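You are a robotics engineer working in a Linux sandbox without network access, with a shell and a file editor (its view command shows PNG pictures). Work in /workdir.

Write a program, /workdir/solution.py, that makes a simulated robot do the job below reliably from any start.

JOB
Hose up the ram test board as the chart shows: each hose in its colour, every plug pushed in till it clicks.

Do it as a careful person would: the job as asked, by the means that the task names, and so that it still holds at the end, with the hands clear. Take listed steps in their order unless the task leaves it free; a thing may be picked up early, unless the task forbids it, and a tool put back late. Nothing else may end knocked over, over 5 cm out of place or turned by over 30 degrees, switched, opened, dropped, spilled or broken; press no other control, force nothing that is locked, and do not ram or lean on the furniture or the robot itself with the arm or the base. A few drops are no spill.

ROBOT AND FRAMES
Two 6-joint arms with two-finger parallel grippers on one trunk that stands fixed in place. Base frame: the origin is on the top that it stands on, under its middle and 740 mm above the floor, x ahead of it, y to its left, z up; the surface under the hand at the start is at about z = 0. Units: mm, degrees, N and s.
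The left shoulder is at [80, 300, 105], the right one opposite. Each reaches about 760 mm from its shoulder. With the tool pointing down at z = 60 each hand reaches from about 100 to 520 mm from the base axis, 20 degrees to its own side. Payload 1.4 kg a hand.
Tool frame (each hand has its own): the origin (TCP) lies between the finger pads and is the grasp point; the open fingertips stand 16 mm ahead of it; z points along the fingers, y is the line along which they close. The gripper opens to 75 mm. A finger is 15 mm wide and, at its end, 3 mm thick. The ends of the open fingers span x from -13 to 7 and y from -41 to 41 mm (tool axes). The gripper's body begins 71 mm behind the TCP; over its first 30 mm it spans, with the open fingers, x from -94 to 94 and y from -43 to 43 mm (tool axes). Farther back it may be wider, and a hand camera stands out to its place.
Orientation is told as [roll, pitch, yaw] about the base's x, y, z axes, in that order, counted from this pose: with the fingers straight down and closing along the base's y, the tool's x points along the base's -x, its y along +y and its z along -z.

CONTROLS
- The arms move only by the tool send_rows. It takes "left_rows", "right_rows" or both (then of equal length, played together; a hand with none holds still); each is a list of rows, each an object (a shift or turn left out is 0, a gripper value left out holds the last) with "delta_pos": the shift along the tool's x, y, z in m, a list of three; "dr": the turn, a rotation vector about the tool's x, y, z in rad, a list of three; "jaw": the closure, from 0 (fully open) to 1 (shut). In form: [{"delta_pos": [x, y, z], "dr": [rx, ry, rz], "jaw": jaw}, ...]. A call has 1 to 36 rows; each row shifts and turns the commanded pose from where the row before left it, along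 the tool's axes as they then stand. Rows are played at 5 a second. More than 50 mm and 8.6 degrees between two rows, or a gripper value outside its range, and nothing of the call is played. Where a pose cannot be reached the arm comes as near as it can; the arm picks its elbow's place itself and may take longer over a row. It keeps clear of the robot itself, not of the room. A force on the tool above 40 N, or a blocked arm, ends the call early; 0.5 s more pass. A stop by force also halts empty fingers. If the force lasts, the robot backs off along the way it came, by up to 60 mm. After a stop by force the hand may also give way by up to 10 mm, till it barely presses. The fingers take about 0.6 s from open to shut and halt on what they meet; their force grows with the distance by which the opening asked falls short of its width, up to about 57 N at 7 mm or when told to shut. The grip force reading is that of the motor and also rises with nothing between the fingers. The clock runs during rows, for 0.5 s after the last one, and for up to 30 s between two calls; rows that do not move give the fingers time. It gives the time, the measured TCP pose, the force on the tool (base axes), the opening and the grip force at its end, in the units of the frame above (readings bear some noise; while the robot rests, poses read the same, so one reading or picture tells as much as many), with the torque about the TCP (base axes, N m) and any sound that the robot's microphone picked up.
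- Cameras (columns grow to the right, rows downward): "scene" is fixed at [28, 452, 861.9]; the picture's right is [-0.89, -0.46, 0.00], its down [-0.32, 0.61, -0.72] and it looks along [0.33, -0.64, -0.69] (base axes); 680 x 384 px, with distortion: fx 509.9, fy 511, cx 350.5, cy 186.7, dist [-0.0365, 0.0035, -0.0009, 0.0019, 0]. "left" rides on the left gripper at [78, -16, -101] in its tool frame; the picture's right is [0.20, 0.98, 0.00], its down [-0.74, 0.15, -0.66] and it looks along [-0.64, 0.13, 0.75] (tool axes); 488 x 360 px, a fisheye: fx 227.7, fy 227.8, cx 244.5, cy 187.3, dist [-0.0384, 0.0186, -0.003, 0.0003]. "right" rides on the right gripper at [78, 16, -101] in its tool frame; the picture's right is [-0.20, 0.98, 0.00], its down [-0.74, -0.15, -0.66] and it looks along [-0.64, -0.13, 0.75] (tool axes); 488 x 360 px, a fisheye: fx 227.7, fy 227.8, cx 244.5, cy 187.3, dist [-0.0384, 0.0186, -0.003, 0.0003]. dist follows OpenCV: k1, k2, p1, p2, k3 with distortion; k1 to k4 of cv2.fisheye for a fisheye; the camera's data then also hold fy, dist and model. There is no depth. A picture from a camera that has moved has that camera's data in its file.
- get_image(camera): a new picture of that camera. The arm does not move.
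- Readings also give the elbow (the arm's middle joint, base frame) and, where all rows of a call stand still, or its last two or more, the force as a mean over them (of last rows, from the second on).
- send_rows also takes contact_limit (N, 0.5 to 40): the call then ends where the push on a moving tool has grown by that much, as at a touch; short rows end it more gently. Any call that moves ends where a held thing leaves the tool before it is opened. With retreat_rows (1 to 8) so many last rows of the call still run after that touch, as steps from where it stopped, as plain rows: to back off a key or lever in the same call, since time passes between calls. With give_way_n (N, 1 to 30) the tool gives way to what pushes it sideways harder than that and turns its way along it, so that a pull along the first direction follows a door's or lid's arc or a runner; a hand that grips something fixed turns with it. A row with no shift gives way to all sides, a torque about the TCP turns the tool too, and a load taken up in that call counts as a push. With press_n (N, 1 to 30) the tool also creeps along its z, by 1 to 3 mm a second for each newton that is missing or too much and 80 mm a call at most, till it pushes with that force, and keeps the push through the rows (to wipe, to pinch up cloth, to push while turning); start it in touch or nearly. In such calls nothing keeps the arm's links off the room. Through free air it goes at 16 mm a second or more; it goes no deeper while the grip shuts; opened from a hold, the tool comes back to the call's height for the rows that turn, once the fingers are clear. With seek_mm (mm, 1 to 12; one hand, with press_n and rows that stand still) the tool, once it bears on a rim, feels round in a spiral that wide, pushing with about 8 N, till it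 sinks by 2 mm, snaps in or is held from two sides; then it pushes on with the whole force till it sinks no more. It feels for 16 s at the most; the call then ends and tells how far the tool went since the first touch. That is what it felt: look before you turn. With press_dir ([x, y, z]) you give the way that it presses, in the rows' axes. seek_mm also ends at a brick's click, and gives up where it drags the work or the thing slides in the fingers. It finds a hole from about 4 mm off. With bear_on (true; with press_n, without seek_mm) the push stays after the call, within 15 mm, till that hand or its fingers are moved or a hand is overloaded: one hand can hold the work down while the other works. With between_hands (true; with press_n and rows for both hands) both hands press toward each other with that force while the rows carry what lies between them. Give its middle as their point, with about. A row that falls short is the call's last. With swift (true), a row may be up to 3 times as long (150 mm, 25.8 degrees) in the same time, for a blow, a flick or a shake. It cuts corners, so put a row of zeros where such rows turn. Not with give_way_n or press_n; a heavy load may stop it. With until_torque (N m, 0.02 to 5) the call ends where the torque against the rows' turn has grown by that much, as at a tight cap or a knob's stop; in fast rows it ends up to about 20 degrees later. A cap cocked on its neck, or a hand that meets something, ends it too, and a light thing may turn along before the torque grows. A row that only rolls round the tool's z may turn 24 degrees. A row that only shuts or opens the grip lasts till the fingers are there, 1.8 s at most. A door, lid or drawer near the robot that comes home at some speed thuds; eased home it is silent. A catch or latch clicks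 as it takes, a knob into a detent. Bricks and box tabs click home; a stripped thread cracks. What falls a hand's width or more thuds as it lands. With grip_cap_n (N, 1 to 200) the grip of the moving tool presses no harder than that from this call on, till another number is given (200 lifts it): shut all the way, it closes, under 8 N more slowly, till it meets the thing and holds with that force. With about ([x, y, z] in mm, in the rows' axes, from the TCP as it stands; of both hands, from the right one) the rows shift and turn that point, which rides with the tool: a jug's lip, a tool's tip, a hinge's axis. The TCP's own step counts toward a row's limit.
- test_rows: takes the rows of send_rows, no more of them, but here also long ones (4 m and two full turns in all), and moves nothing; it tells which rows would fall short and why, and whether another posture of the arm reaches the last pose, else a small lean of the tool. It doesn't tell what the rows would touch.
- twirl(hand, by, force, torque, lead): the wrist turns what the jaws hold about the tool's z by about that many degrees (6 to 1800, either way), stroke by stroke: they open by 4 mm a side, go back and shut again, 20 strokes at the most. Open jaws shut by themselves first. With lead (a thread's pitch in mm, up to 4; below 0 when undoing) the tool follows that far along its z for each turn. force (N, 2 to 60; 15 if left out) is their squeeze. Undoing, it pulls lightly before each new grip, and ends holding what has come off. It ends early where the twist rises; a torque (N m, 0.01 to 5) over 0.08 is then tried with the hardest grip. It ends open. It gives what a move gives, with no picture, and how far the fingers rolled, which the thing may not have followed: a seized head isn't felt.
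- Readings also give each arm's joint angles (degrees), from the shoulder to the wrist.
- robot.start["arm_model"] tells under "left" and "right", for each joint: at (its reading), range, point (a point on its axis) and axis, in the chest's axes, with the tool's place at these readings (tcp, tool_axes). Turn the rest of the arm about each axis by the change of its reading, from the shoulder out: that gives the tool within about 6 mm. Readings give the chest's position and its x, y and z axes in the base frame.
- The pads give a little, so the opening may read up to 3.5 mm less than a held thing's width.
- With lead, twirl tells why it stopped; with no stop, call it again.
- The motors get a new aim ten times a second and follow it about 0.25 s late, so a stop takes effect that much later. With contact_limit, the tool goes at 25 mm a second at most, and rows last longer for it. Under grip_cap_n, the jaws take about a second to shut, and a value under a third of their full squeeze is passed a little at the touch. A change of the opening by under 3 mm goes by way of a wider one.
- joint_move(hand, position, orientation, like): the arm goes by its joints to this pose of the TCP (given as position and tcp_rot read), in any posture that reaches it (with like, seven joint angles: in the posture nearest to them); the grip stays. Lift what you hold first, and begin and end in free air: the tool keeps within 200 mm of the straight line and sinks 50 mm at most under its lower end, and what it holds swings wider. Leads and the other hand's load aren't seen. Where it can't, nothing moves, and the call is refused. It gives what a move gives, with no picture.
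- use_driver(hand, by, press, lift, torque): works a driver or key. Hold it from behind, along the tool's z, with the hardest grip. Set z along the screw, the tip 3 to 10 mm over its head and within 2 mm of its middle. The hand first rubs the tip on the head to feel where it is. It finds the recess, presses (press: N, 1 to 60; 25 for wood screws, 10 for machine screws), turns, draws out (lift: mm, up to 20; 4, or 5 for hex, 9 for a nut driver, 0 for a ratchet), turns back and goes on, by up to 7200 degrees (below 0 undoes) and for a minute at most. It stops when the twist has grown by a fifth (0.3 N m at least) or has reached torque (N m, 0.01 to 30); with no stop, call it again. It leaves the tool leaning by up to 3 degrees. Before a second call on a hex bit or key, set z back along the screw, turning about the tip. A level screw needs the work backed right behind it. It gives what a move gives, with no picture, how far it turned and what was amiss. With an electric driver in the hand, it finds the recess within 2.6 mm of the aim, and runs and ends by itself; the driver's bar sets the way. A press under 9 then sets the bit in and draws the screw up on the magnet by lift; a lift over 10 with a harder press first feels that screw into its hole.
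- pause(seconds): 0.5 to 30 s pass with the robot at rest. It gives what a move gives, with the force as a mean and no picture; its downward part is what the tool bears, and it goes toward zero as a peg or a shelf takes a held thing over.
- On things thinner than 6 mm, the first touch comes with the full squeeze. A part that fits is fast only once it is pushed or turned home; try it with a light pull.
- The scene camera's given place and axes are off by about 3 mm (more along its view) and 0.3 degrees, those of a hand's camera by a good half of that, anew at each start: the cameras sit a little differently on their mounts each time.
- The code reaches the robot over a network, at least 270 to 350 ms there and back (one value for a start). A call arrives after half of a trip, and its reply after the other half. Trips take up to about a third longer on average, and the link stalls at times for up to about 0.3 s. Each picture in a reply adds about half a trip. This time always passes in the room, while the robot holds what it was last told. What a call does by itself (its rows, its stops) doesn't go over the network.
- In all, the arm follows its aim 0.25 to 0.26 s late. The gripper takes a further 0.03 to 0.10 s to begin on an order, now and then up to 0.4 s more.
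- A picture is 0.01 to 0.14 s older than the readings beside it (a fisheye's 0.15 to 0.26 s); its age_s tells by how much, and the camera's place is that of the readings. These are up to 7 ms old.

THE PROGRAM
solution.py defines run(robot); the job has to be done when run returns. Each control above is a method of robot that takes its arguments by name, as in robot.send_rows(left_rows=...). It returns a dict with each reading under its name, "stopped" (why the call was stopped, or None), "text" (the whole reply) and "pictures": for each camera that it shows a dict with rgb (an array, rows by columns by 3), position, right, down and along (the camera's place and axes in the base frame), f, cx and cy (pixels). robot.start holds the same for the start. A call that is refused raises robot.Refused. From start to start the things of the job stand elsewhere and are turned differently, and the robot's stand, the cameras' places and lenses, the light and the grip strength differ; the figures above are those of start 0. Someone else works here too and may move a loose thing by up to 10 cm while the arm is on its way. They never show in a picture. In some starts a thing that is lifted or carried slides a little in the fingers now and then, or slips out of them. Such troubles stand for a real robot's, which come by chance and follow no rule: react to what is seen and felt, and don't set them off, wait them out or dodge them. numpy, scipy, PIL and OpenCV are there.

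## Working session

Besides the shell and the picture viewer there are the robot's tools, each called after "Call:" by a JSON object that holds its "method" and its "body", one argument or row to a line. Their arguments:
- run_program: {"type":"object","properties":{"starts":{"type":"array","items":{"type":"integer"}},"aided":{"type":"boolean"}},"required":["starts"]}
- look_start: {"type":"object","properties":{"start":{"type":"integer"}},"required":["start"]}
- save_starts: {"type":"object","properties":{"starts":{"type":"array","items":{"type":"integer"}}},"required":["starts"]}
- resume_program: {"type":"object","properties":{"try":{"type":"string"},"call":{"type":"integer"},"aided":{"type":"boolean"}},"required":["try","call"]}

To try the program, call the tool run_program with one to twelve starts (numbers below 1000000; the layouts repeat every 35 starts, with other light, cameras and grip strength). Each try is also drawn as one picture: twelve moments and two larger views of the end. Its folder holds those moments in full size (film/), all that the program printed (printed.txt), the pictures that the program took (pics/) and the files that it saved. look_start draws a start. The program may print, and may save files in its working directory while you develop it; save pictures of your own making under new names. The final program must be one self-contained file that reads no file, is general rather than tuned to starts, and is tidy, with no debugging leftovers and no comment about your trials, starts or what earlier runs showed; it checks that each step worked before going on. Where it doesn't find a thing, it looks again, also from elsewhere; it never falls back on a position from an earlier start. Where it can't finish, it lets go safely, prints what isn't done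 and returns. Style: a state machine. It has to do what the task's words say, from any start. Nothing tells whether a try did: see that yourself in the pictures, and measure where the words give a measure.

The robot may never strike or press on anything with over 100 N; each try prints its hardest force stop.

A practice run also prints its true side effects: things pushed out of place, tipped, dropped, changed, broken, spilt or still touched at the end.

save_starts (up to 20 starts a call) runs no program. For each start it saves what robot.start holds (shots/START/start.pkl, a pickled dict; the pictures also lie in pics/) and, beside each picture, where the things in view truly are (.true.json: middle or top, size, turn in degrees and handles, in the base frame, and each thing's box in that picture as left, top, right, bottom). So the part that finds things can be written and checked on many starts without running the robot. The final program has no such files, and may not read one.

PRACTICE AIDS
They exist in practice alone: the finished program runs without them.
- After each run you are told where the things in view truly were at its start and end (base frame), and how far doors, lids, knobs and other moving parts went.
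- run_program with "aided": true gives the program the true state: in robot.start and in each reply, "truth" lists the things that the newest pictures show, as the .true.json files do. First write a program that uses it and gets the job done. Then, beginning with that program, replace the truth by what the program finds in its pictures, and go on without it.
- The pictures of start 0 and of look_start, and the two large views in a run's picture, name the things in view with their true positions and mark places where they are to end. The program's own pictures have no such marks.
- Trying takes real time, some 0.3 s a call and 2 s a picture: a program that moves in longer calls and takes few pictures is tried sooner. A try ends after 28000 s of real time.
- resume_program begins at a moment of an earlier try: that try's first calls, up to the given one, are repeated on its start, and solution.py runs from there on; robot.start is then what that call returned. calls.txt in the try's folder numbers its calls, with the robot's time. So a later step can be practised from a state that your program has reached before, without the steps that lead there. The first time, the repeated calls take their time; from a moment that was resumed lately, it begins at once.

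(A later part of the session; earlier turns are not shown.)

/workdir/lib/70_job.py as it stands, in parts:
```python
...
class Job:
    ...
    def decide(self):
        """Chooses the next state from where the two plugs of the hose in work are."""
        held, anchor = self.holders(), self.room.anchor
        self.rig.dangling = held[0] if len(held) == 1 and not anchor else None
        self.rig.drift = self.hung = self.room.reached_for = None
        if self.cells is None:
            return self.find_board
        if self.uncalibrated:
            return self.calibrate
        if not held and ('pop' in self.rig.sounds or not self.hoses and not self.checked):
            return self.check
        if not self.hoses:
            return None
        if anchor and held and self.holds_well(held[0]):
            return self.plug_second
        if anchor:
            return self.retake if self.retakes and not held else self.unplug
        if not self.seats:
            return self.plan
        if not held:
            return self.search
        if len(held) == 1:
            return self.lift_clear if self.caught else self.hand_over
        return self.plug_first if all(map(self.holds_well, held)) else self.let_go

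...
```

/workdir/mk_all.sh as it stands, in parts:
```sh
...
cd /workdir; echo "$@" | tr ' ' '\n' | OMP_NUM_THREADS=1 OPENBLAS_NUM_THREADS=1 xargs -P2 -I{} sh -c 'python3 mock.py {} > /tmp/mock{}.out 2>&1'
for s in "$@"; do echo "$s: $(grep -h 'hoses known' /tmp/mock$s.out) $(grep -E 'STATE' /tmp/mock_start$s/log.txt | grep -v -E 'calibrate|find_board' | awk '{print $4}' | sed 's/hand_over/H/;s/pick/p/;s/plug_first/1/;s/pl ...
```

Call:
{"method": "run_program", "body": {
  "starts": [246,248,255,256,257,259,264,265,269,270,276,273],
  "aided": true
}}

```text
start 246: the program ran to its end; ended at 1258 s after 322 calls; force stops 0; side effects: none; picture: runs/022_start246/film.png
truly, at the start (base frame, mm): black air hose middle [267.0, 30.0, 5.0]; black hose plug middle [108.0, -14.0, 7.0], turned -76.0 degrees; black hose plug middle [429.0, 68.0, 7.0], turned -76.0 degrees; blue air hose middle [302.0, 101.0, 5.0]; blue hose plug middle [137.0, 90.0, 8.0], turned -86.0 degrees; blue hose plug middle [468.0, 112.0, 8.0], turned -86.0 degrees; orange air hose middle [244.0, -343.0, 17.0]; orange hose plug middle [109.0, -436.0, 7.0], turned -63.0 degrees; orange hose plug middle [353.0, -224.0, 33.0], turned -33.0 degrees; blue air hose middle [436.0, -387.0, 7.0]; blue hose plug middle [283.0, -330.0, 28.0], turned 75.0 degrees; blue hose plug middle [583.0, -461.0, 8.0], turned 60.0 degrees; orange air hose middle [301.0, -424.0, 6.0]; orange hose plug middle [153.0, -498.0, 7.0], turned -66.0 degrees; orange hose plug middle [450.0, -350.0, 8.0], turned -66.0 degrees; new gas diffuser middle [355.0, 455.0, 14.0], turned 90.0 degrees
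truly, at the end (base frame, mm): black air hose middle [292.0, -63.0, 142.0]; black hose plug middle [280.0, -24.0, 56.0], turned -72.0 degrees; black hose plug middle [280.0, -115.0, 55.0], turned 159.0 degrees; blue air hose middle [339.0, -230.0, 139.0]; blue hose plug middle [390.0, -196.0, 56.0], turned -164.0 degrees; blue hose plug middle [280.0, -241.0, 55.0], turned 79.0 degrees; orange air hose middle [336.0, -125.0, 135.0]; orange hose plug middle [281.0, -198.0, 56.0], turned -102.0 degrees; orange hose plug middle [390.0, -63.0, 55.0], turned 100.0 degrees; blue air hose middle [337.0, -132.0, 136.0]; blue hose plug middle [279.0, -157.0, 55.0], turned 102.0 degrees; blue hose plug middle [391.0, -143.0, 56.0], turned 96.0 degrees; orange air hose middle [332.0, -276.0, 143.0]; orange hose plug middle [391.0, -277.0, 56.0], turned 4.0 degrees; orange hose plug middle [280.0, -283.0, 55.0], turned 131.0 degrees; new contact tip middle [265.0, 455.0, 26.0], turned 90.0 degrees

start 248: the program ran to its end; ended at 1351 s after 349 calls; force stops 0; side effects: none; picture: runs/022_start248/film.png
truly, at the start (base frame, mm): black air hose middle [456.0, 281.0, 5.0]; black hose plug middle [292.0, 260.0, 7.0], turned -84.0 degrees; black hose plug middle [621.0, 296.0, 7.0], turned -84.0 degrees; blue air hose middle [310.0, 309.0, 5.0]; blue hose plug middle [158.0, 244.0, 8.0], turned -67.0 degrees; blue hose plug middle [463.0, 373.0, 8.0], turned -67.0 degrees; orange air hose middle [374.0, -207.0, 6.0]; orange hose plug middle [209.0, -192.0, 7.0], turned -95.0 degrees; orange hose plug middle [537.0, -234.0, 8.0], turned -103.0 degrees; blue air hose middle [250.0, -229.0, 4.0]; blue hose plug middle [94.0, -173.0, 8.0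], turned -111.0 degrees; blue hose plug middle [409.0, -276.0, 8.0], turned -103.0 degrees; orange air hose middle [489.0, -218.0, 5.0]; orange hose plug middle [324.0, -235.0, 8.0], turned 95.0 degrees; orange hose plug middle [654.0, -201.0, 8.0], turned 97.0 degrees; hose chart middle [629.0, 35.0, 133.0], turned -90.0 degrees
truly, at the end (base frame, mm): black air hose middle [332.0, 125.0, 143.0]; black hose plug middle [331.0, 176.0, 56.0], turned -133.0 degrees; black hose plug middle [330.0, 84.0, 56.0], turned 27.0 degrees; blue air hose middle [390.0, -34.0, 139.0]; blue hose plug middle [440.0, 4.0, 56.0], turned -166.0 degrees; blue hose plug middle [330.0, -41.0, 55.0], turned 95.0 degrees; orange air hose middle [388.0, -69.0, 142.0]; orange hose plug middle [440.0, -78.0, 56.0], turned 37.0 degrees; orange hose plug middle [330.0, -83.0, 55.0], turned 76.0 degrees; blue air hose middle [392.0, 50.0, 141.0]; blue hose plug middle [440.0, 57.0, 55.0], turned -8.0 degrees; blue hose plug middle [330.0, 43.0, 55.0], turned -155.0 degrees; orange air hose middle [382.0, 63.0, 134.0]; orange hose plug middle [331.0, 1.0, 56.0], turned 124.0 degrees; orange hose plug middle [440.0, 137.0, 55.0], turned -114.0 degrees; new gas diffuser middle [405.0, 655.0, 14.0], turned 90.0 degrees

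start 255: the program ran to its end; ended at 1429 s after 364 calls; force stops 0; side effects: none; picture: runs/022_start255/film.png
truly, at the start (base frame, mm): black air hose middle [504.0, 289.0, 5.0]; black hose plug middle [347.0, 235.0, 7.0], turned -72.0 degrees; black hose plug middle [662.0, 338.0, 7.0], turned -72.0 degrees; blue air hose middle [297.0, 360.0, 5.0]; blue hose plug middle [142.0, 302.0, 8.0], turned -69.0 degrees; blue hose plug middle [452.0, 419.0, 8.0], turned -69.0 degrees; orange air hose middle [343.0, -180.0, 5.0]; orange hose plug middle [184.0, -134.0, 8.0], turned -106.0 degrees; orange hose plug middle [502.0, -227.0, 8.0], turned -106.0 degrees; blue air hose middle [461.0, -192.0, 6.0]; blue hose plug middle [296.0, -184.0, 8.0], turned -90.0 degrees; blue hose plug middle [627.0, -205.0, 7.0], turned -93.0 degrees; orange air hose middle [390.0, -344.0, 5.0]; orange hose plug middle [228.0, -312.0, 8.0], turned -101.0 degrees; orange hose plug middle [552.0, -377.0, 8.0], turned -101.0 degrees; hose chart middle [629.0, 35.0, 133.0], turned -90.0 degrees
truly, at the end (base frame, mm): black air hose middle [325.0, 132.0, 142.0]; black hose plug middle [330.0, 175.0, 55.0], turned -123.0 degrees; black hose plug middle [330.0, 85.0, 55.0], turned -28.0 degrees; blue air hose middle [387.0, -11.0, 142.0]; blue hose plug middle [330.0, -41.0, 55.0], turned -156.0 degrees; blue hose plug middle [440.0, 3.0, 55.0], turned -41.0 degrees; orange air hose middle [382.0, -64.0, 139.0]; orange hose plug middle [441.0, -77.0, 56.0], turned 12.0 degrees; orange hose plug middle [330.0, -83.0, 55.0], turned -165.0 degrees; blue air hose middle [390.0, 49.0, 136.0]; blue hose plug middle [329.0, 43.0, 56.0], turned 114.0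 degrees; blue hose plug middle [440.0, 57.0, 55.0], turned 153.0 degrees; orange air hose middle [387.0, 65.0, 136.0]; orange hose plug middle [330.0, 1.0, 56.0], turned -96.0 degrees; orange hose plug middle [440.0, 136.0, 56.0], turned 101.0 degrees; new contact tip middle [315.0, 655.0, 26.0], turned 90.0 degrees

start 256: the program ran to its end; ended at 1411 s after 369 calls; force stops 0; side effects: none; picture: runs/022_start256/film.png
truly, at the start (base frame, mm): black air hose middle [316.0, 224.0, 5.0]; black hose plug middle [158.0, 175.0, 7.0], turned -74.0 degrees; black hose plug middle [476.0, 268.0, 7.0], turned -74.0 degrees; blue air hose middle [450.0, 301.0, 5.0]; blue hose plug middle [285.0, 299.0, 8.0], turned -89.0 degrees; blue hose plug middle [616.0, 303.0, 8.0], turned -89.0 degrees; orange air hose middle [498.0, -216.0, 5.0]; orange hose plug middle [333.0, -223.0, 8.0], turned -88.0 degrees; orange hose plug middle [664.0, -210.0, 8.0], turned -88.0 degrees; blue air hose middle [335.0, -238.0, 5.0]; blue hose plug middle [169.0, -235.0, 8.0], turned -91.0 degrees; blue hose plug middle [500.0, -241.0, 8.0], turned -91.0 degrees; orange air hose middle [522.0, -305.0, 5.0]; orange hose plug middle [356.0, -310.0, 8.0], turned -88.0 degrees; orange hose plug middle [688.0, -301.0, 8.0], turned -89.0 degrees; hose chart middle [629.0, 35.0, 133.0], turned -90.0 degrees
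truly, at the end (base frame, mm): black air hose middle [342.0, 130.0, 142.0]; black hose plug middle [330.0, 175.0, 55.0], turned -124.0 degrees; black hose plug middle [330.0, 85.0, 55.0], turned 145.0 degrees; blue air hose middle [386.0, 60.0, 136.0]; blue hose plug middle [441.0, 57.0, 56.0], turned -163.0 degrees; blue hose plug middle [329.0, 43.0, 56.0], turned -67.0 degrees; orange air hose middle [387.0, -72.0, 142.0]; orange hose plug middle [440.0, -78.0, 56.0], turned -8.0 degrees; orange hose plug middle [330.0, -83.0, 55.0], turned 138.0 degrees; blue air hose middle [382.0, -21.0, 142.0]; blue hose plug middle [330.0, -42.0, 56.0], turned -72.0 degrees; blue hose plug middle [440.0, 3.0, 55.0], turned -25.0 degrees; orange air hose middle [379.0, 76.0, 134.0]; orange hose plug middle [330.0, 1.0, 55.0], turned -175.0 degrees; orange hose plug middle [440.0, 137.0, 56.0], turned 124.0 degrees; new gas diffuser middle [405.0, 655.0, 14.0], turned 90.0 degrees

start 257: the program ran to its end; ended at 1479 s after 394 calls; force stops 0; side effects: none; picture: runs/022_start257/film.png
truly, at the start (base frame, mm): black air hose middle [327.0, 249.0, 5.0]; black hose plug middle [176.0, 181.0, 7.0], turned -65.0 degrees; black hose plug middle [484.0, 303.0, 7.0], turned -73.0 degrees; blue air hose middle [392.0, 346.0, 5.0]; blue hose plug middle [229.0, 317.0, 8.0], turned -80.0 degrees; blue hose plug middle [556.0, 375.0, 8.0], turned -80.0 degrees; orange air hose middle [322.0, -178.0, 7.0]; orange hose plug middle [163.0, -130.0, 7.0], turned 74.0 degrees; orange hose plug middle [479.0, -230.0, 7.0], turned 70.0 degrees; blue air hose middle [306.0, -200.0, 4.0]; blue hose plug middle [471.0, -187.0, 8.0], turned -86.0 degrees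; orange air hose middle [403.0, -313.0, 5.0]; orange hose plug middle [238.0, -328.0, 8.0], turned -85.0 degrees; orange hose plug middle [568.0, -299.0, 8.0], turned -85.0 degrees; hose chart middle [610.0, 28.0, 133.0], turned -91.0 degrees; new gas diffuser middle [405.0, 655.0, 14.0], turned 90.0 degrees
truly, at the end (base frame, mm): black air hose middle [350.0, 134.0, 139.0]; black hose plug middle [330.0, 175.0, 55.0], turned -100.0 degrees; black hose plug middle [331.0, 85.0, 56.0], turned 153.0 degrees; blue air hose middle [397.0, 36.0, 138.0]; blue hose plug middle [440.0, 58.0, 56.0], turned -165.0 degrees; blue hose plug middle [330.0, 43.0, 55.0], turned 35.0 degrees; orange air hose middle [396.0, -70.0, 140.0]; orange hose plug middle [440.0, -77.0, 56.0], turned -172.0 degrees; orange hose plug middle [330.0, -82.0, 56.0], turned -53.0 degrees; blue air hose middle [383.0, -19.0, 142.0]; blue hose plug middle [329.0, -41.0, 56.0], turned -70.0 degrees; blue hose plug middle [440.0, 4.0, 56.0], turned 14.0 degrees; orange air hose middle [389.0, 65.0, 133.0]; orange hose plug middle [330.0, 0.0, 56.0], turned -96.0 degrees; orange hose plug middle [440.0, 137.0, 55.0], turned 91.0 degrees; new contact tip middle [315.0, 655.0, 26.0], turned 90.0 degrees

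start 259: the program ran to its end; ended at 1186 s after 307 calls; force stops 0; side effects: none; picture: runs/022_start259/film.png
truly, at the start (base frame, mm): black air hose middle [465.0, 283.0, 5.0]; black hose plug middle [302.0, 257.0, 7.0], turned -82.0 degrees; black hose plug middle [630.0, 304.0, 7.0], turned -82.0 degrees; blue air hose middle [379.0, 349.0, 5.0]; blue hose plug middle [214.0, 345.0, 8.0], turned -89.0 degrees; blue hose plug middle [545.0, 353.0, 8.0], turned -89.0 degrees; orange air hose middle [275.0, -160.0, 5.0]; orange hose plug middle [110.0, -141.0, 8.0], turned -97.0 degrees; orange hose plug middle [439.0, -180.0, 8.0], turned -97.0 degrees; blue air hose middle [444.0, -235.0, 5.0]; blue hose plug middle [279.0, -245.0, 8.0], turned -87.0 degrees; blue hose plug middle [610.0, -225.0, 8.0], turned -87.0 degrees; orange air hose middle [415.0, -339.0, 5.0]; orange hose plug middle [249.0, -349.0, 8.0], turned -87.0 degrees; orange hose plug middle [580.0, -330.0, 8.0], turned -87.0 degrees; hose chart middle [629.0, 35.0, 133.0], turned -90.0 degrees
truly, at the end (base frame, mm): black air hose middle [345.0, 131.0, 141.0]; black hose plug middle [330.0, 176.0, 56.0], turned -133.0 degrees; black hose plug middle [330.0, 85.0, 55.0], turned 125.0 degrees; blue air hose middle [398.0, 33.0, 135.0]; blue hose plug middle [440.0, 58.0, 56.0], turned -164.0 degrees; blue hose plug middle [329.0, 43.0, 55.0], turned 24.0 degrees; orange air hose middle [384.0, -61.0, 137.0]; orange hose plug middle [440.0, -78.0, 56.0], turned -5.0 degrees; orange hose plug middle [330.0, -83.0, 55.0], turned 160.0 degrees; blue air hose middle [391.0, -15.0, 141.0]; blue hose plug middle [330.0, -41.0, 55.0], turned -71.0 degrees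; blue hose plug middle [440.0, 3.0, 55.0], turned -56.0 degrees; orange air hose middle [388.0, 68.0, 135.0]; orange hose plug middle [330.0, 1.0, 56.0], turned -96.0 degrees; orange hose plug middle [440.0, 137.0, 55.0], turned 69.0 degrees; new contact tip middle [315.0, 655.0, 26.0], turned 90.0 degrees

start 264: the program ran to its end; ended at 1579 s after 399 calls; force stops 0; side effects: none; picture: runs/022_start264/film.png
truly, at the start (base frame, mm): black air hose middle [304.0, 290.0, 5.0]; black hose plug middle [143.0, 328.0, 7.0], turned -104.0 degrees; black hose plug middle [464.0, 246.0, 7.0], turned -105.0 degrees; blue air hose middle [421.0, 344.0, 5.0]; blue hose plug middle [264.0, 398.0, 8.0], turned -109.0 degrees; blue hose plug middle [578.0, 290.0, 8.0], turned -109.0 degrees; orange air hose middle [263.0, -199.0, 5.0]; orange hose plug middle [97.0, -191.0, 8.0], turned -93.0 degrees; orange hose plug middle [428.0, -208.0, 8.0], turned -93.0 degrees; blue air hose middle [410.0, -277.0, 5.0]; blue hose plug middle [245.0, -268.0, 8.0], turned -93.0 degrees; blue hose plug middle [576.0, -286.0, 8.0], turned -93.0 degrees; orange air hose middle [372.0, -368.0, 5.0]; orange hose plug middle [207.0, -366.0, 8.0], turned -91.0 degrees; orange hose plug middle [538.0, -371.0, 8.0], turned -91.0 degrees; hose chart middle [629.0, 35.0, 133.0], turned -90.0 degrees
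truly, at the end (base frame, mm): black air hose middle [304.0, 134.0, 131.0]; black hose plug middle [329.0, 85.0, 55.0], turned 141.0 degrees; black hose plug middle [331.0, 175.0, 56.0], turned -156.0 degrees; blue air hose middle [394.0, 38.0, 140.0]; blue hose plug middle [440.0, 58.0, 56.0], turned -164.0 degrees; blue hose plug middle [330.0, 43.0, 55.0], turned 82.0 degrees; orange air hose middle [378.0, 74.0, 133.0]; orange hose plug middle [440.0, 137.0, 55.0], turned 10.0 degrees; orange hose plug middle [330.0, 1.0, 55.0], turned 67.0 degrees; blue air hose middle [383.0, -18.0, 142.0]; blue hose plug middle [330.0, -42.0, 56.0], turned -72.0 degrees; blue hose plug middle [440.0, 4.0, 56.0], turned 49.0 degrees; orange air hose middle [382.0, -68.0, 141.0]; orange hose plug middle [440.0, -77.0, 55.0], turned -26.0 degrees; orange hose plug middle [330.0, -83.0, 55.0], turned -170.0 degrees; wooden tip block middle [315.0, 655.0, 7.0], turned -90.0 degrees
hand_over: the black plug is not where it was expected

start 265: the program ran to its end; ended at 1298 s after 337 calls; force stops 0; side effects: none; picture: runs/022_start265/film.png
truly, at the start (base frame, mm): black air hose middle [442.0, 258.0, 5.0]; black hose plug middle [278.0, 235.0, 7.0], turned -83.0 degrees; black hose plug middle [607.0, 274.0, 7.0], turned -84.0 degrees; blue air hose middle [330.0, 344.0, 5.0]; blue hose plug middle [496.0, 337.0, 8.0], turned -92.0 degrees; orange air hose middle [307.0, -171.0, 5.0]; orange hose plug middle [144.0, -143.0, 8.0], turned -100.0 degrees; orange hose plug middle [471.0, -200.0, 8.0], turned -100.0 degrees; blue air hose middle [421.0, -216.0, 5.0]; blue hose plug middle [258.0, -189.0, 8.0], turned -99.0 degrees; blue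 hose plug middle [585.0, -243.0, 8.0], turned -99.0 degrees; orange air hose middle [386.0, -352.0, 5.0]; orange hose plug middle [221.0, -364.0, 8.0], turned -86.0 degrees; orange hose plug middle [552.0, -340.0, 8.0], turned -86.0 degrees; hose chart middle [623.0, 28.0, 133.0], turned -88.0 degrees; new gas diffuser middle [405.0, 655.0, 14.0], turned 90.0 degrees
truly, at the end (base frame, mm): black air hose middle [327.0, 130.0, 143.0]; black hose plug middle [330.0, 175.0, 55.0], turned -126.0 degrees; black hose plug middle [330.0, 85.0, 55.0], turned -30.0 degrees; blue air hose middle [388.0, 35.0, 139.0]; blue hose plug middle [329.0, 43.0, 56.0], turned 151.0 degrees; blue hose plug middle [441.0, 57.0, 56.0], turned -28.0 degrees; orange air hose middle [386.0, -63.0, 139.0]; orange hose plug middle [440.0, -78.0, 55.0], turned -20.0 degrees; orange hose plug middle [329.0, -83.0, 56.0], turned 119.0 degrees; blue air hose middle [392.0, -24.0, 141.0]; blue hose plug middle [329.0, -41.0, 56.0], turned -69.0 degrees; blue hose plug middle [440.0, 3.0, 55.0], turned -143.0 degrees; orange air hose middle [381.0, 70.0, 135.0]; orange hose plug middle [329.0, 1.0, 56.0], turned -92.0 degrees; orange hose plug middle [439.0, 138.0, 56.0], turned -56.0 degrees; new contact tip middle [315.0, 655.0, 26.0], turned 90.0 degrees

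start 269: the program ran to its end; ended at 1614 s after 418 calls; force stops 0; side effects: none; picture: runs/022_start269/film.png
truly, at the start (base frame, mm): black air hose middle [361.0, 155.0, 5.0]; black hose plug middle [197.0, 130.0, 7.0], turned -82.0 degrees; black hose plug middle [526.0, 175.0, 7.0], turned -83.0 degrees; blue air hose middle [275.0, 218.0, 5.0]; blue hose plug middle [112.0, 185.0, 8.0], turned -79.0 degrees; blue hose plug middle [437.0, 250.0, 8.0], turned -79.0 degrees; orange air hose middle [341.0, -271.0, 5.0]; orange hose plug middle [179.0, -239.0, 8.0], turned -101.0 degrees; orange hose plug middle [504.0, -303.0, 8.0], turned -101.0 degrees; blue air hose middle [425.0, -366.0, 5.0]; blue hose plug middle [259.0, -368.0, 8.0], turned -89.0 degrees; blue hose plug middle [590.0, -364.0, 8.0], turned -89.0 degrees; orange air hose middle [447.0, -462.0, 5.0]; orange hose plug middle [282.0, -451.0, 8.0], turned -94.0 degrees; orange hose plug middle [612.0, -474.0, 8.0], turned -94.0 degrees; new gas diffuser middle [405.0, 555.0, 14.0], turned 90.0 degrees
truly, at the end (base frame, mm): black air hose middle [334.0, 27.0, 143.0]; black hose plug middle [330.0, 75.0, 55.0], turned -141.0 degrees; black hose plug middle [330.0, -15.0, 55.0], turned 25.0 degrees; blue air hose middle [382.0, -49.0, 141.0]; blue hose plug middle [329.0, -57.0, 55.0], turned -174.0 degrees; blue hose plug middle [441.0, -43.0, 55.0], turned -18.0 degrees; orange air hose middle [394.0, -37.0, 134.0]; orange hose plug middle [330.0, -99.0, 55.0], turned -95.0 degrees; orange hose plug middle [440.0, 37.0, 55.0], turned 32.0 degrees; blue air hose middle [385.0, -119.0, 141.0]; blue hose plug middle [330.0, -142.0, 56.0], turned -116.0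 degrees; blue hose plug middle [440.0, -96.0, 56.0], turned 119.0 degrees; orange air hose middle [379.0, -171.0, 141.0]; orange hose plug middle [441.0, -177.0, 56.0], turned -17.0 degrees; orange hose plug middle [330.0, -183.0, 55.0], turned -130.0 degrees
pick: a move was cut short
pick: a move was cut short
pick: a move was cut short
pick: a move was cut short
pick: a move was cut short
pick: a move was cut short
pick: a move was cut short
pick: a move was cut short
pick: a move was cut short

start 270: the program ran to its end; ended at 1337 s after 341 calls; force stops 0; side effects: none; picture: runs/022_start270/film.png
truly, at the start (base frame, mm): black air hose middle [344.0, 146.0, 5.0]; black hose plug middle [178.0, 141.0, 7.0], turned -93.0 degrees; black hose plug middle [508.0, 165.0, 7.0], turned -79.0 degrees; blue air hose middle [413.0, 118.0, 4.0]; blue hose plug middle [249.0, 96.0, 8.0], turned -82.0 degrees; blue hose plug middle [577.0, 144.0, 8.0], turned -79.0 degrees; orange air hose middle [397.0, -393.0, 5.0]; orange hose plug middle [231.0, -398.0, 7.0], turned -90.0 degrees; orange hose plug middle [562.0, -379.0, 7.0], turned -86.0 degrees; blue air hose middle [307.0, -387.0, 8.0]; blue hose plug middle [142.0, -367.0, 7.0], turned -92.0 degrees; blue hose plug middle [468.0, -425.0, 8.0], turned -107.0 degrees; orange air hose middle [283.0, -511.0, 5.0]; orange hose plug middle [120.0, -481.0, 8.0], turned -101.0 degrees; orange hose plug middle [446.0, -542.0, 8.0], turned -101.0 degrees; new gas diffuser middle [355.0, 505.0, 14.0], turned 90.0 degrees
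truly, at the end (base frame, mm): black air hose middle [276.0, -40.0, 138.0]; black hose plug middle [281.0, -65.0, 56.0], turned -129.0 degrees; black hose plug middle [280.0, 24.0, 56.0], turned -92.0 degrees; blue air hose middle [339.0, -185.0, 139.0]; blue hose plug middle [390.0, -147.0, 55.0], turned -166.0 degrees; blue hose plug middle [280.0, -191.0, 55.0], turned 33.0 degrees; orange air hose middle [330.0, -82.0, 136.0]; orange hose plug middle [280.0, -149.0, 55.0], turned -128.0 degrees; orange hose plug middle [389.0, -13.0, 56.0], turned 125.0 degrees; blue air hose middle [331.0, -97.0, 137.0]; blue hose plug middle [391.0, -92.0, 56.0], turned -129.0 degrees; blue hose plug middle [279.0, -107.0, 55.0], turned -33.0 degrees; orange air hose middle [330.0, -227.0, 143.0]; orange hose plug middle [391.0, -227.0, 56.0], turned -21.0 degrees; orange hose plug middle [280.0, -233.0, 55.0], turned -163.0 degrees; torch leaflet middle [579.0, 645.0, 133.0], turned -90.0 degrees
hand_over: the black plug is not where it was expected

start 276: the program ran to its end; ended at 1173 s after 308 calls; force stops 0; side effects: none; picture: runs/022_start276/film.png
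truly, at the start (base frame, mm): black air hose middle [301.0, 101.0, 5.0]; black hose plug middle [140.0, 63.0, 7.0], turned -78.0 degrees; black hose plug middle [464.0, 134.0, 7.0], turned -78.0 degrees; blue air hose middle [431.0, 192.0, 5.0]; blue hose plug middle [268.0, 219.0, 8.0], turned -99.0 degrees; blue hose plug middle [595.0, 165.0, 8.0], turned -99.0 degrees; orange air hose middle [500.0, -377.0, 4.0]; orange hose plug middle [335.0, -358.0, 8.0], turned -97.0 degrees; blue air hose middle [431.0, -448.0, 6.0]; blue hose plug middle [272.0, -401.0, 7.0], turned -106.0 degrees; blue hose plug middle [594.0, -482.0, 7.0], turned -100.0 degrees; orange air hose middle [434.0, -499.0, 4.0]; orange hose plug middle [269.0, -486.0, 8.0], turned -94.0 degrees; orange hose plug middle [599.0, -515.0, 8.0], turned -96.0 degrees; new gas diffuser middle [405.0, 505.0, 14.0], turned 90.0 degrees; new contact tip middle [315.0, 505.0, 26.0], turned 90.0 degrees
truly, at the end (base frame, mm): black air hose middle [349.0, -26.0, 137.0]; black hose plug middle [330.0, 26.0, 55.0], turned -148.0 degrees; black hose plug middle [330.0, -66.0, 56.0], turned 71.0 degrees; blue air hose middle [383.0, -87.0, 139.0]; blue hose plug middle [440.0, -92.0, 56.0], turned -163.0 degrees; blue hose plug middle [330.0, -107.0, 55.0], turned -13.0 degrees; orange air hose middle [389.0, -79.0, 135.0]; orange hose plug middle [330.0, -149.0, 55.0], turned -100.0 degrees; orange hose plug middle [440.0, -13.0, 55.0], turned -34.0 degrees; blue air hose middle [385.0, -178.0, 141.0]; blue hose plug middle [330.0, -191.0, 55.0], turned -150.0 degrees; blue hose plug middle [441.0, -147.0, 56.0], turned -44.0 degrees; orange air hose middle [387.0, -207.0, 137.0]; orange hose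 plug middle [440.0, -228.0, 56.0], turned -21.0 degrees; orange hose plug middle [330.0, -232.0, 55.0], turned 132.0 degrees; torch leaflet middle [629.0, 645.0, 133.0], turned -90.0 degrees

start 273: the program ran to its end; ended at 1751 s after 454 calls; force stops 0; side effects: none; picture: runs/022_start273/film.png
truly, at the start (base frame, mm): black air hose middle [175.0, 81.0, 5.0]; black hose plug middle [10.0, 96.0, 7.0], turned -96.0 degrees; black hose plug middle [339.0, 61.0, 7.0], turned -97.0 degrees; blue air hose middle [355.0, 106.0, 5.0]; blue hose plug middle [190.0, 110.0, 8.0], turned -91.0 degrees; blue hose plug middle [521.0, 101.0, 8.0], turned -92.0 degrees; orange air hose middle [157.0, -430.0, 5.0]; orange hose plug middle [-4.0, -469.0, 8.0], turned -77.0 degrees; orange hose plug middle [318.0, -392.0, 8.0], turned -77.0 degrees; blue air hose middle [119.0, -408.0, 8.0]; blue hose plug middle [-38.0, -354.0, 7.0], turned -110.0 degrees; blue hose plug middle [274.0, -466.0, 8.0], turned -112.0 degrees; orange air hose middle [245.0, -514.0, 5.0]; orange hose plug middle [83.0, -549.0, 8.0], turned -78.0 degrees; orange hose plug middle [407.0, -481.0, 8.0], turned -78.0 degrees; hose chart middle [473.0, -176.0, 133.0], turned -90.0 degrees
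truly, at the end (base frame, mm): black air hose middle [188.0, -72.0, 143.0]; black hose plug middle [180.0, -25.0, 55.0], turned -168.0 degrees; black hose plug middle [180.0, -115.0, 55.0], turned 67.0 degrees; blue air hose middle [242.0, -223.0, 141.0]; blue hose plug middle [290.0, -196.0, 56.0], turned -164.0 degrees; blue hose plug middle [180.0, -241.0, 55.0], turned 72.0 degrees; orange air hose middle [237.0, -134.0, 135.0]; orange hose plug middle [180.0, -198.0, 56.0], turned -91.0 degrees; orange hose plug middle [290.0, -64.0, 56.0], turned -93.0 degrees; blue air hose middle [224.0, -191.0, 98.0]; blue hose plug middle [180.0, -156.0, 56.0], turned 7.0 degrees; blue hose plug middle [289.0, -143.0, 56.0], turned 124.0 degrees; orange air hose middle [232.0, -277.0, 143.0]; orange hose plug middle [291.0, -277.0, 56.0], turned -40.0 degrees; orange hose plug middle [180.0, -283.0, 55.0], turned 152.0 degrees; torch leaflet middle [479.0, 595.0, 133.0], turned -90.0 degrees
```

```bash
cd /workdir; for s in 246 248 255 256 257 259 264 265 269 270 276 273; do echo "$s: $(grep -E 'STATE' runs/022_start$s/log.txt | grep -v -E 'calibrate|find_board' | awk '{print $4}' | sed 's/hand_over/H/;s/pick/p/;s/plug_first/1/;s/plug_second/2/;s/let_go/LG/;s/lift_clear/LC/;s/finish/F/;s/unplug/UP/;s/retake/RT/;s/check/C/' | tr -d '\n') PORTs $(grep -c PORT runs/022_start$s/log.txt) pushes $(grep -c '  push' runs/022_start$s/log.txt) $(tail -1 runs/022_start$s/log.txt)"; done; grep -n -B3 -A3 -E "CUT|SETBACK" runs/022_start269/log.txt | cut -c1-330 | head -60
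```

```text
246: pH12pH12pH12pH12pH12CF PORTs 12 pushes 14 [322 1258] END left 0 real 2273 cpu 167
248: pH12pHLGH12pH12pH12pH12CF PORTs 11 pushes 12 [349 1351] END left 0 real 2432 cpu 175
255: pHLGH12pHLGH12pH12pH12pH12CF PORTs 10 pushes 10 [364 1429] END left 0 real 2535 cpu 196
256: pH12pH12pH12pH12pHLGH12CF PORTs 12 pushes 16 [369 1411] END left 0 real 2526 cpu 175
257: pH12pH12pH12pH12pH12CF PORTs 16 pushes 25 [394 1479] END left 0 real 2714 cpu 162
259: pH12pH12pH12pH12pH12CF PORTs 10 pushes 10 [307 1186] END left 0 real 2137 cpu 147
264: pH12pH12pH12pHLGHLCH12pHLGH12CF PORTs 11 pushes 12 [399 1579] END left 0 real 2860 cpu 241
265: pH12pHLGH12pH12pH12pH12CF PORTs 10 pushes 11 [337 1297] END left 0 real 2291 cpu 159
269: pH12pH12ppppppppppHLGH12pH12pH12CF PORTs 10 pushes 10 [418 1614] END left 0 real 2718 cpu 267
270: pH12pH12pHLGH12pHLCH12pH12CF PORTs 10 pushes 11 [341 1337] END left 0 real 2424 cpu 157
276: pH12pH12pH12pHH12pH12CF PORTs 10 pushes 10 [308 1173] END left 0 real 2139 cpu 141
273: pH12pH12RT2pHLGH12pHLGH12pH12CF PORTs 18 pushes 27 [454 1750] END left 0 real 3345 cpu 192
56-[150 567]   exact [0.5 0.9 2.8] 6.4 [0.8, 0.94, 0.95, 0.95]
57-[150 567]   exact [-0.3  0.8  0. ] 0.4 [0.98]
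58-[151 570]    call send_rows  {'left hand out of reach, approached as far as the arm can': "row 7 (row 7: the arm would meet the robot's body; short by 9.0 mm and 3.0 degrees)"}
59:[151 570]    CUT left [ 29.  -3. 138.  65.  75.  37.] tcp [118. 188.  40.] slack 23; crowd 0.90 hose 0.00 cramp 0.55 path [[35.0, -16.0, 135.0, 70.0, 82.0, 45.0], [30.0, -7.0, 137.0, 66.0, 76.0, 39.0], [30.0, -2.0, 139.0, 65.0, 76.0, 39.0], [28.0, -4.0, 137.0, 64.0, 74.0, 37.0], [29.0, -3.0, 138.0, 65.0, 75.0, 38.0]] other [-
60-[151 570]   take left op 27.6 hd 11 
61:[151 570]   SETBACK pick a move was cut short line [1542, 1996, 1522, 907, 901, 2069, 1004] ['take', 'take', 'settle', 'move', 'play', 'play']
62-[152 573]    sync left [0. 0. 0. 0. 0. 0.] 2.9
63-[154 576] STATE pick ('blue', 'TAIL1', 'A1') [] 
64-[154 576]   inspect left [109.3 184.8   7.5] hd 10
--
66-[160 602]   exact [0.5 0.7 3.5] 4.1 [0.97, 0.98, 1.0, 1.0]
67-[160 602]   exact [1.2 0.5 0. ] 0.3 [0.99]
68-[161 606]    call send_rows  {'left hand out of reach, approached as far as the arm can': "row 7 (row 7: the arm would meet the robot's body; short by 9.0 mm and 3.0 degrees)"}
69:[161 606]    CUT left [ 26.  -6. 140.  63.  72.  33.] tcp [118. 190.  38.] slack 25; crowd 0.90 hose 0.00 cramp 0.55 path [[30.0, -21.0, 138.0, 69.0, 79.0, 41.0], [26.0, -10.0, 140.0, 64.0, 73.0, 35.0], [26.0, -5.0, 141.0, 64.0, 73.0, 34.0], [25.0, -6.0, 140.0, 62.0, 71.0, 32.0], [26.0, -5.0, 140.0, 63.0, 72.0, 33.0]] other [
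70-[161 606]   take left op 27.2 hd 11 
71:[161 606]   SETBACK pick a move was cut short line [1542, 1996, 1522, 907, 901, 2069, 1004] ['take', 'take', 'settle', 'move', 'play', 'play']
72-[162 608]    sync left [0.1 0.  0.  0.  0.1 0. ] 2.7
73-[164 611] STATE pick ('blue', 'TAIL1', 'A1') [] 
74-[164 611]   inspect left [109.1 185.7   7.5] hd 10
--
76-[170 630]   exact [-1.1 -0.5  4.1] 4.3 [0.92, 0.97, 0.98, 0.98]
77-[170 630]   exact [1.1 1.2 0. ] 0.7 [0.98]
78-[171 634]    call send_rows  {'left hand out of reach, approached as far as the arm can': "row 7 (row 7: the arm would meet the robot's body; short by 7.0 mm and 2.0 degrees)"}
79:[171 634]    CUT left [ 32.  -0. 135.  67.  78.  42.] tcp [119. 187.  38.] slack 21; crowd 0.90 hose 0.00 cramp 0.50 path [[38.0, -12.0, 132.0, 72.0, 85.0, 49.0], [33.0, -4.0, 135.0, 68.0, 79.0, 43.0], [32.0, 1.0, 136.0, 67.0, 78.0, 43.0], [31.0, -1.0, 135.0, 66.0, 76.0, 41.0], [32.0, -0.0, 136.0, 66.0, 77.0, 42.0]] other [-2
80-[171 634]   take left op 27.4 hd 11 
81:[171 634]   SETBACK pick a move was cut short line [1542, 1996, 1522, 907, 901, 2069, 1004] ['take', 'take', 'settle', 'move', 'play', 'play']
82-[172 637]    sync left [0.1 0.  0.  0.  0.  0. ] 3.0
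83-[174 641] STATE pick ('blue', 'TAIL1', 'A1') [] 
84-[174 641]   inspect left [114.3 188.3   7.5] hd 11
--
86-[180 664]   exact [-1.7 -0.2  2.9] 0.6 [0.88, 0.97, 0.93, 0.93]
87-[180 664]   exact [-0.4 -0.   0. ] 0.2 [0.99]
88-[181 668]    call send_rows  {'left hand out of reach, approached as far as the arm can': "row 7 (row 7: the arm would meet the robot's body; short by 9.0 mm and 3.0 degrees)"}
89:[181 668]    CUT left [ 28.  -1. 137.  66.  74.  36.] tcp [119. 188.  39.] slack 22; crowd 0.90 hose 0.00 cramp 0.52 path [[31.0, -13.0, 134.0, 70.0, 80.0, 42.0], [28.0, -4.0, 136.0, 67.0, 75.0, 37.0], [28.0, 1.0, 138.0, 66.0, 74.0, 37.0], [27.0, -1.0, 137.0, 65.0, 73.0, 35.0], [28.0, -0.0, 137.0, 65.0, 73.0, 36.0]] other [-2
90-[181 668]   take left op 27.7 hd 11 
91:[181 668]   SETBACK pick a move was cut short line [1542, 1996, 1522, 907, 901, 2069, 1004] ['take', 'take', 'settle', 'move', 'play', 'play']
92-[182 671]    sync left [0.  0.  0.  0.  0.1 0.1] 2.9
93-[184 674] STATE pick ('blue', 'TAIL1', 'A1') [] 
94-[184 674]   inspect left [110.1 187.1   7.5] hd 10
--
96-[190 698]   exact [-0.6 -0.   2.7] 0.3 [0.96, 0.97, 0.99, 0.99]
97-[190 698]   exact [0.1 0.1 0. ] 0.2 [0.99]
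98-[191 702]    call send_rows  {'left hand out of reach, approached as far as the arm can': "row 7 (row 7: the arm would meet the robot's body; short by 9.0 mm and 3.0 degrees)"}
99:[191 702]    CUT left [ 25.  -3. 139.  64.  71.  31.] tcp [119. 190.  38.] slack 24; crowd 0.90 hose 0.00 cramp 0.53 path [[27.0, -17.0, 137.0, 69.0, 77.0, 37.0], [25.0, -7.0, 139.0, 65.0, 72.0, 33.0], [25.0, -2.0, 140.0, 65.0, 72.0, 32.0], [24.0, -3.0, 139.0, 63.0, 70.0, 30.0], [24.0, -2.0, 139.0, 64.0, 71.0, 31.0]] other [-
100-[191 702]   take left op 27.3 hd 11 
101:[191 702]   SETBACK pick a move was cut short line [1542, 1996, 1522, 907, 901, 2069, 1004] ['take', 'take', 'settle', 'move', 'play', 'play']
102-[192 704]    sync left [0. 0. 0. 0. 0. 0.] 2.5
103-[194 709] STATE pick ('blue', 'TAIL1', 'A1') [] 
104-[194 709]   inspect left [115.1 186.6   7.5] hd 13
--
106-[200 733]   exact [-0.1  0.7  3.1] 1.3 [0.93, 0.96, 0.98, 0.98]
107-[200 733]   exact [ 0.3  0.7 -0. ] 0.9 [0.99]
108-[201 736]    call send_rows  {'left hand out of reach, approached as far as the arm can': "row 7 (row 7: the arm would meet the robot's body; short by 8.0 mm and 3.0 degrees)"}
109:[201 736]    CUT left [ 31.   2. 134.  67.  76.  40.] tcp [120. 185.  40.] slack 21; crowd 0.90 hose 0.00 cramp 0.44 path [[35.0, -9.0, 131.0, 72.0, 83.0, 47.0], [32.0, -1.0, 134.0, 68.0, 77.0, 41.0], [31.0, 3.0, 135.0, 68.0, 77.0, 40.0], [30.0, 2.0, 134.0, 66.0, 75.0, 38.0], [31.0, 3.0, 135.0, 67.0, 76.0, 40.0]] other [-27.
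110-[201 736]   take left op 27.2 hd 11 
111:[201 736]   SETBACK pick a move was cut short line [1542, 1996, 1522, 907, 901, 2069, 1004] ['take', 'take', 'settle', 'move', 'play', 'play']
112-[202 739]    sync left [0. 0. 0. 0. 0. 0.] 2.5
113-[206 750] STATE pick ('blue', 'TAIL1', 'A1') [] 
114-[206 750]   inspect left [110.6 184.3   7.5] hd 12
--
```

View /workdir/runs/022_start273/film.png

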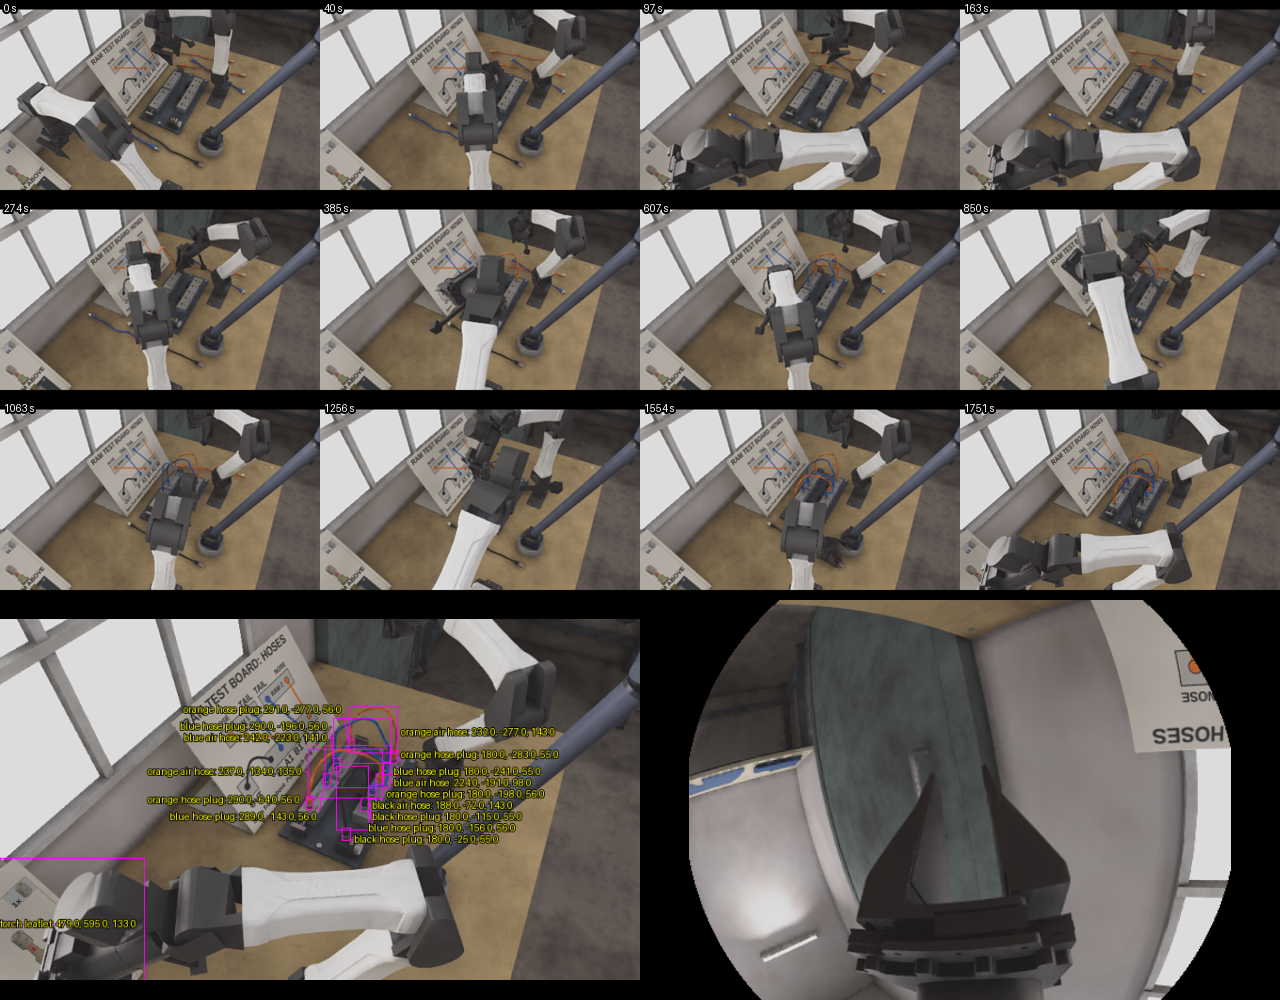

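```bash
cd /workdir; sed -n 113,165p runs/022_start269/log.txt | grep -E "CUT|take|STATE|inspect|call" | cut -c1-250; cat snap.py; grep -h "would meet" runs/01[4-9]*/log.txt runs/02*/log.txt | cut -c1-160 | sed 's/^\[[0-9 ]*\]//' | awk '{print $3,$4,$(NF-12),$(NF-11),$(NF-10),$(NF-9),$(NF-8),$(NF-7)}' | sort | uniq -c | head -20
```

```text
[206 750] STATE pick ('blue', 'TAIL1', 'A1') [] 
[206 750]   inspect left [110.6 184.3   7.5] hd 12
[213 775]    call send_rows  {'left hand out of reach, approached as far as the arm can': "row 7 (row 7: the arm would meet the robot's body; short by 9.0 mm and 3.0 degrees)"}
[213 775]    CUT left [ 30.  -7. 139.  64.  76.  40.] tcp [117. 188.  39.] slack 24; crowd 0.90 hose 0.00 cramp 0.57 path [[37.0, -20.0, 136.0, 70.0, 84.0, 48.0], [31.0, -10.0, 138.0, 65.0, 78.0, 42.0], [31.0, -5.0, 140.0, 65.0, 77.0, 41.0], [29.0, -
[213 775]   take left op 27.6 hd 12 
[213 775]   SETBACK pick a move was cut short line [1542, 1996, 1522, 907, 901, 2069, 1004] ['take', 'take', 'settle', 'move', 'play', 'play']
[216 783] STATE pick ('blue', 'TAIL1', 'A1') [] 
[216 783]   inspect left [112.6 187.6   7.5] hd 10
[223 809]    call send_rows  {'left hand out of reach, approached as far as the arm can': "row 7 (row 7: the arm would meet the robot's body; short by 6.0 mm and 2.0 degrees)"}
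[223 809]    CUT left [ 27.  -8. 141.  63.  74.  35.] tcp [117. 191.  38.] slack 25; crowd 0.90 hose 0.00 cramp 0.55 path [[32.0, -24.0, 138.0, 68.0, 81.0, 42.0], [28.0, -13.0, 141.0, 64.0, 75.0, 37.0], [27.0, -8.0, 142.0, 63.0, 74.0, 36.0], [26.0, -
[223 809]   take left op 27.3 hd 11 
[223 809]   SETBACK pick a move was cut short line [1542, 1996, 1522, 907, 901, 2069, 1004] ['take', 'take', 'settle', 'move', 'play', 'play']
[226 816] STATE pick ('blue', 'TAIL1', 'A1') [] 
[226 816]   inspect left [108.8 185.5   7.5] hd 11
[233 846]    call send_rows  {'left hand out of reach, approached as far as the arm can': "row 7 (row 7: the arm would meet the robot's body; short by 8.0 mm and 2.0 degrees)"}
[233 846]    CUT left [ 33.  -3. 136.  66.  79.  43.] tcp [118. 187.  37.] slack 22; crowd 0.90 hose 0.00 cramp 0.52 path [[41.0, -15.0, 133.0, 71.0, 86.0, 54.0], [35.0, -6.0, 136.0, 67.0, 80.0, 46.0], [34.0, -2.0, 137.0, 67.0, 80.0, 44.0], [33.0, -3
[233 846]   take left op 27.7 hd 11 
[233 846]   SETBACK pick a move was cut short line [1542, 1996, 1522, 907, 901, 2069, 1004] ['take', 'take', 'settle', 'move', 'play', 'play']
[236 853] STATE pick ('blue', 'TAIL1', 'A1') [] 
[236 853]   inspect left [434.1 250.1   7.5] hd -167
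[245 887]   take left op 12.3 hd 12 slant -88 at [-4.3  0.  11.5] tipz 2.5 crowd 0.62
[247 896] STATE hand_over ('blue', 'TAIL1', 'A1') ['left'] 
[250 916]   inspect right [237.4 -38.9  74.5] hd 0
[261 955]   take right op 15.2 hd 25 slant 61 at [-5.5  0.   7.2] tipz 69.9 crowd 0.58
[261 955] STATE let_go ('blue', 'TAIL1', 'A1') ['left', 'right'] 
[264 968] STATE hand_over ('blue', 'TAIL1', 'A1') ['right'] 
[267 989]   inspect left [367.8 227.3  93.5] hd 0
[278 1022]   take left op 15.0 hd -64 slant 61 at [-3.8  0.   8.3] tipz 112.9 crowd 0.37
from dev import *
class Rb:
    class Refused(Exception): pass
    start=pickle.load(open('/workdir/shots/0/start.pkl','rb'))
def snap(run,start,n):
    name,D,t,truth=pickle.load(open(f'{rundir(run,start)}/snap_{n}.pkl','rb')); job=Job(Rb)
    for k,o in dict(job=job,rig=job.rig,survey=job.survey,room=job.room,left=job.arms['left'],right=job.arms['right']).items(): o.__dict__.update(D[k])
    job.seats=job.seats and [Seat(*(s+(0,))[:4]) for s in job.seats]; job.hung=job.hung and Hung(*job.hung)
    FOOT.update({h:job.survey.foot(h,job.survey.x) for h in SIDE}); job.truth=truth
    return job
      1 {'left hand 10: the arm would meet the
      1 {'left hand 15: the arm would meet the
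      1 {'left hand 2: the arm would meet the
      1 {'left hand 33: the arm would meet the
     11 {'left hand 7: the arm would meet the
      3 {'left hand 8: the arm would meet the
      1 {'left hand 9: the arm would meet the
      1 {'left hand the arm would meet the other
      1 {'right hand (row 26: the arm would meet
      1 {'right hand (row 4: the arm would meet
      2 {'right hand (row 6: the arm would meet
      1 {'right hand 15: the arm would meet the
      1 {'right hand 17 (row 17: the arm would
      1 {'right hand 22: the arm would meet the
      3 {'right hand 2: the arm would meet the
      3 {'right hand 3: the arm would meet the
      4 {'right hand 4: the arm would meet the
      4 {'right hand 5: the arm would meet the
      1 {'right hand 6: the arm would meet the
      1 {'right hand 9: the arm would meet the
```

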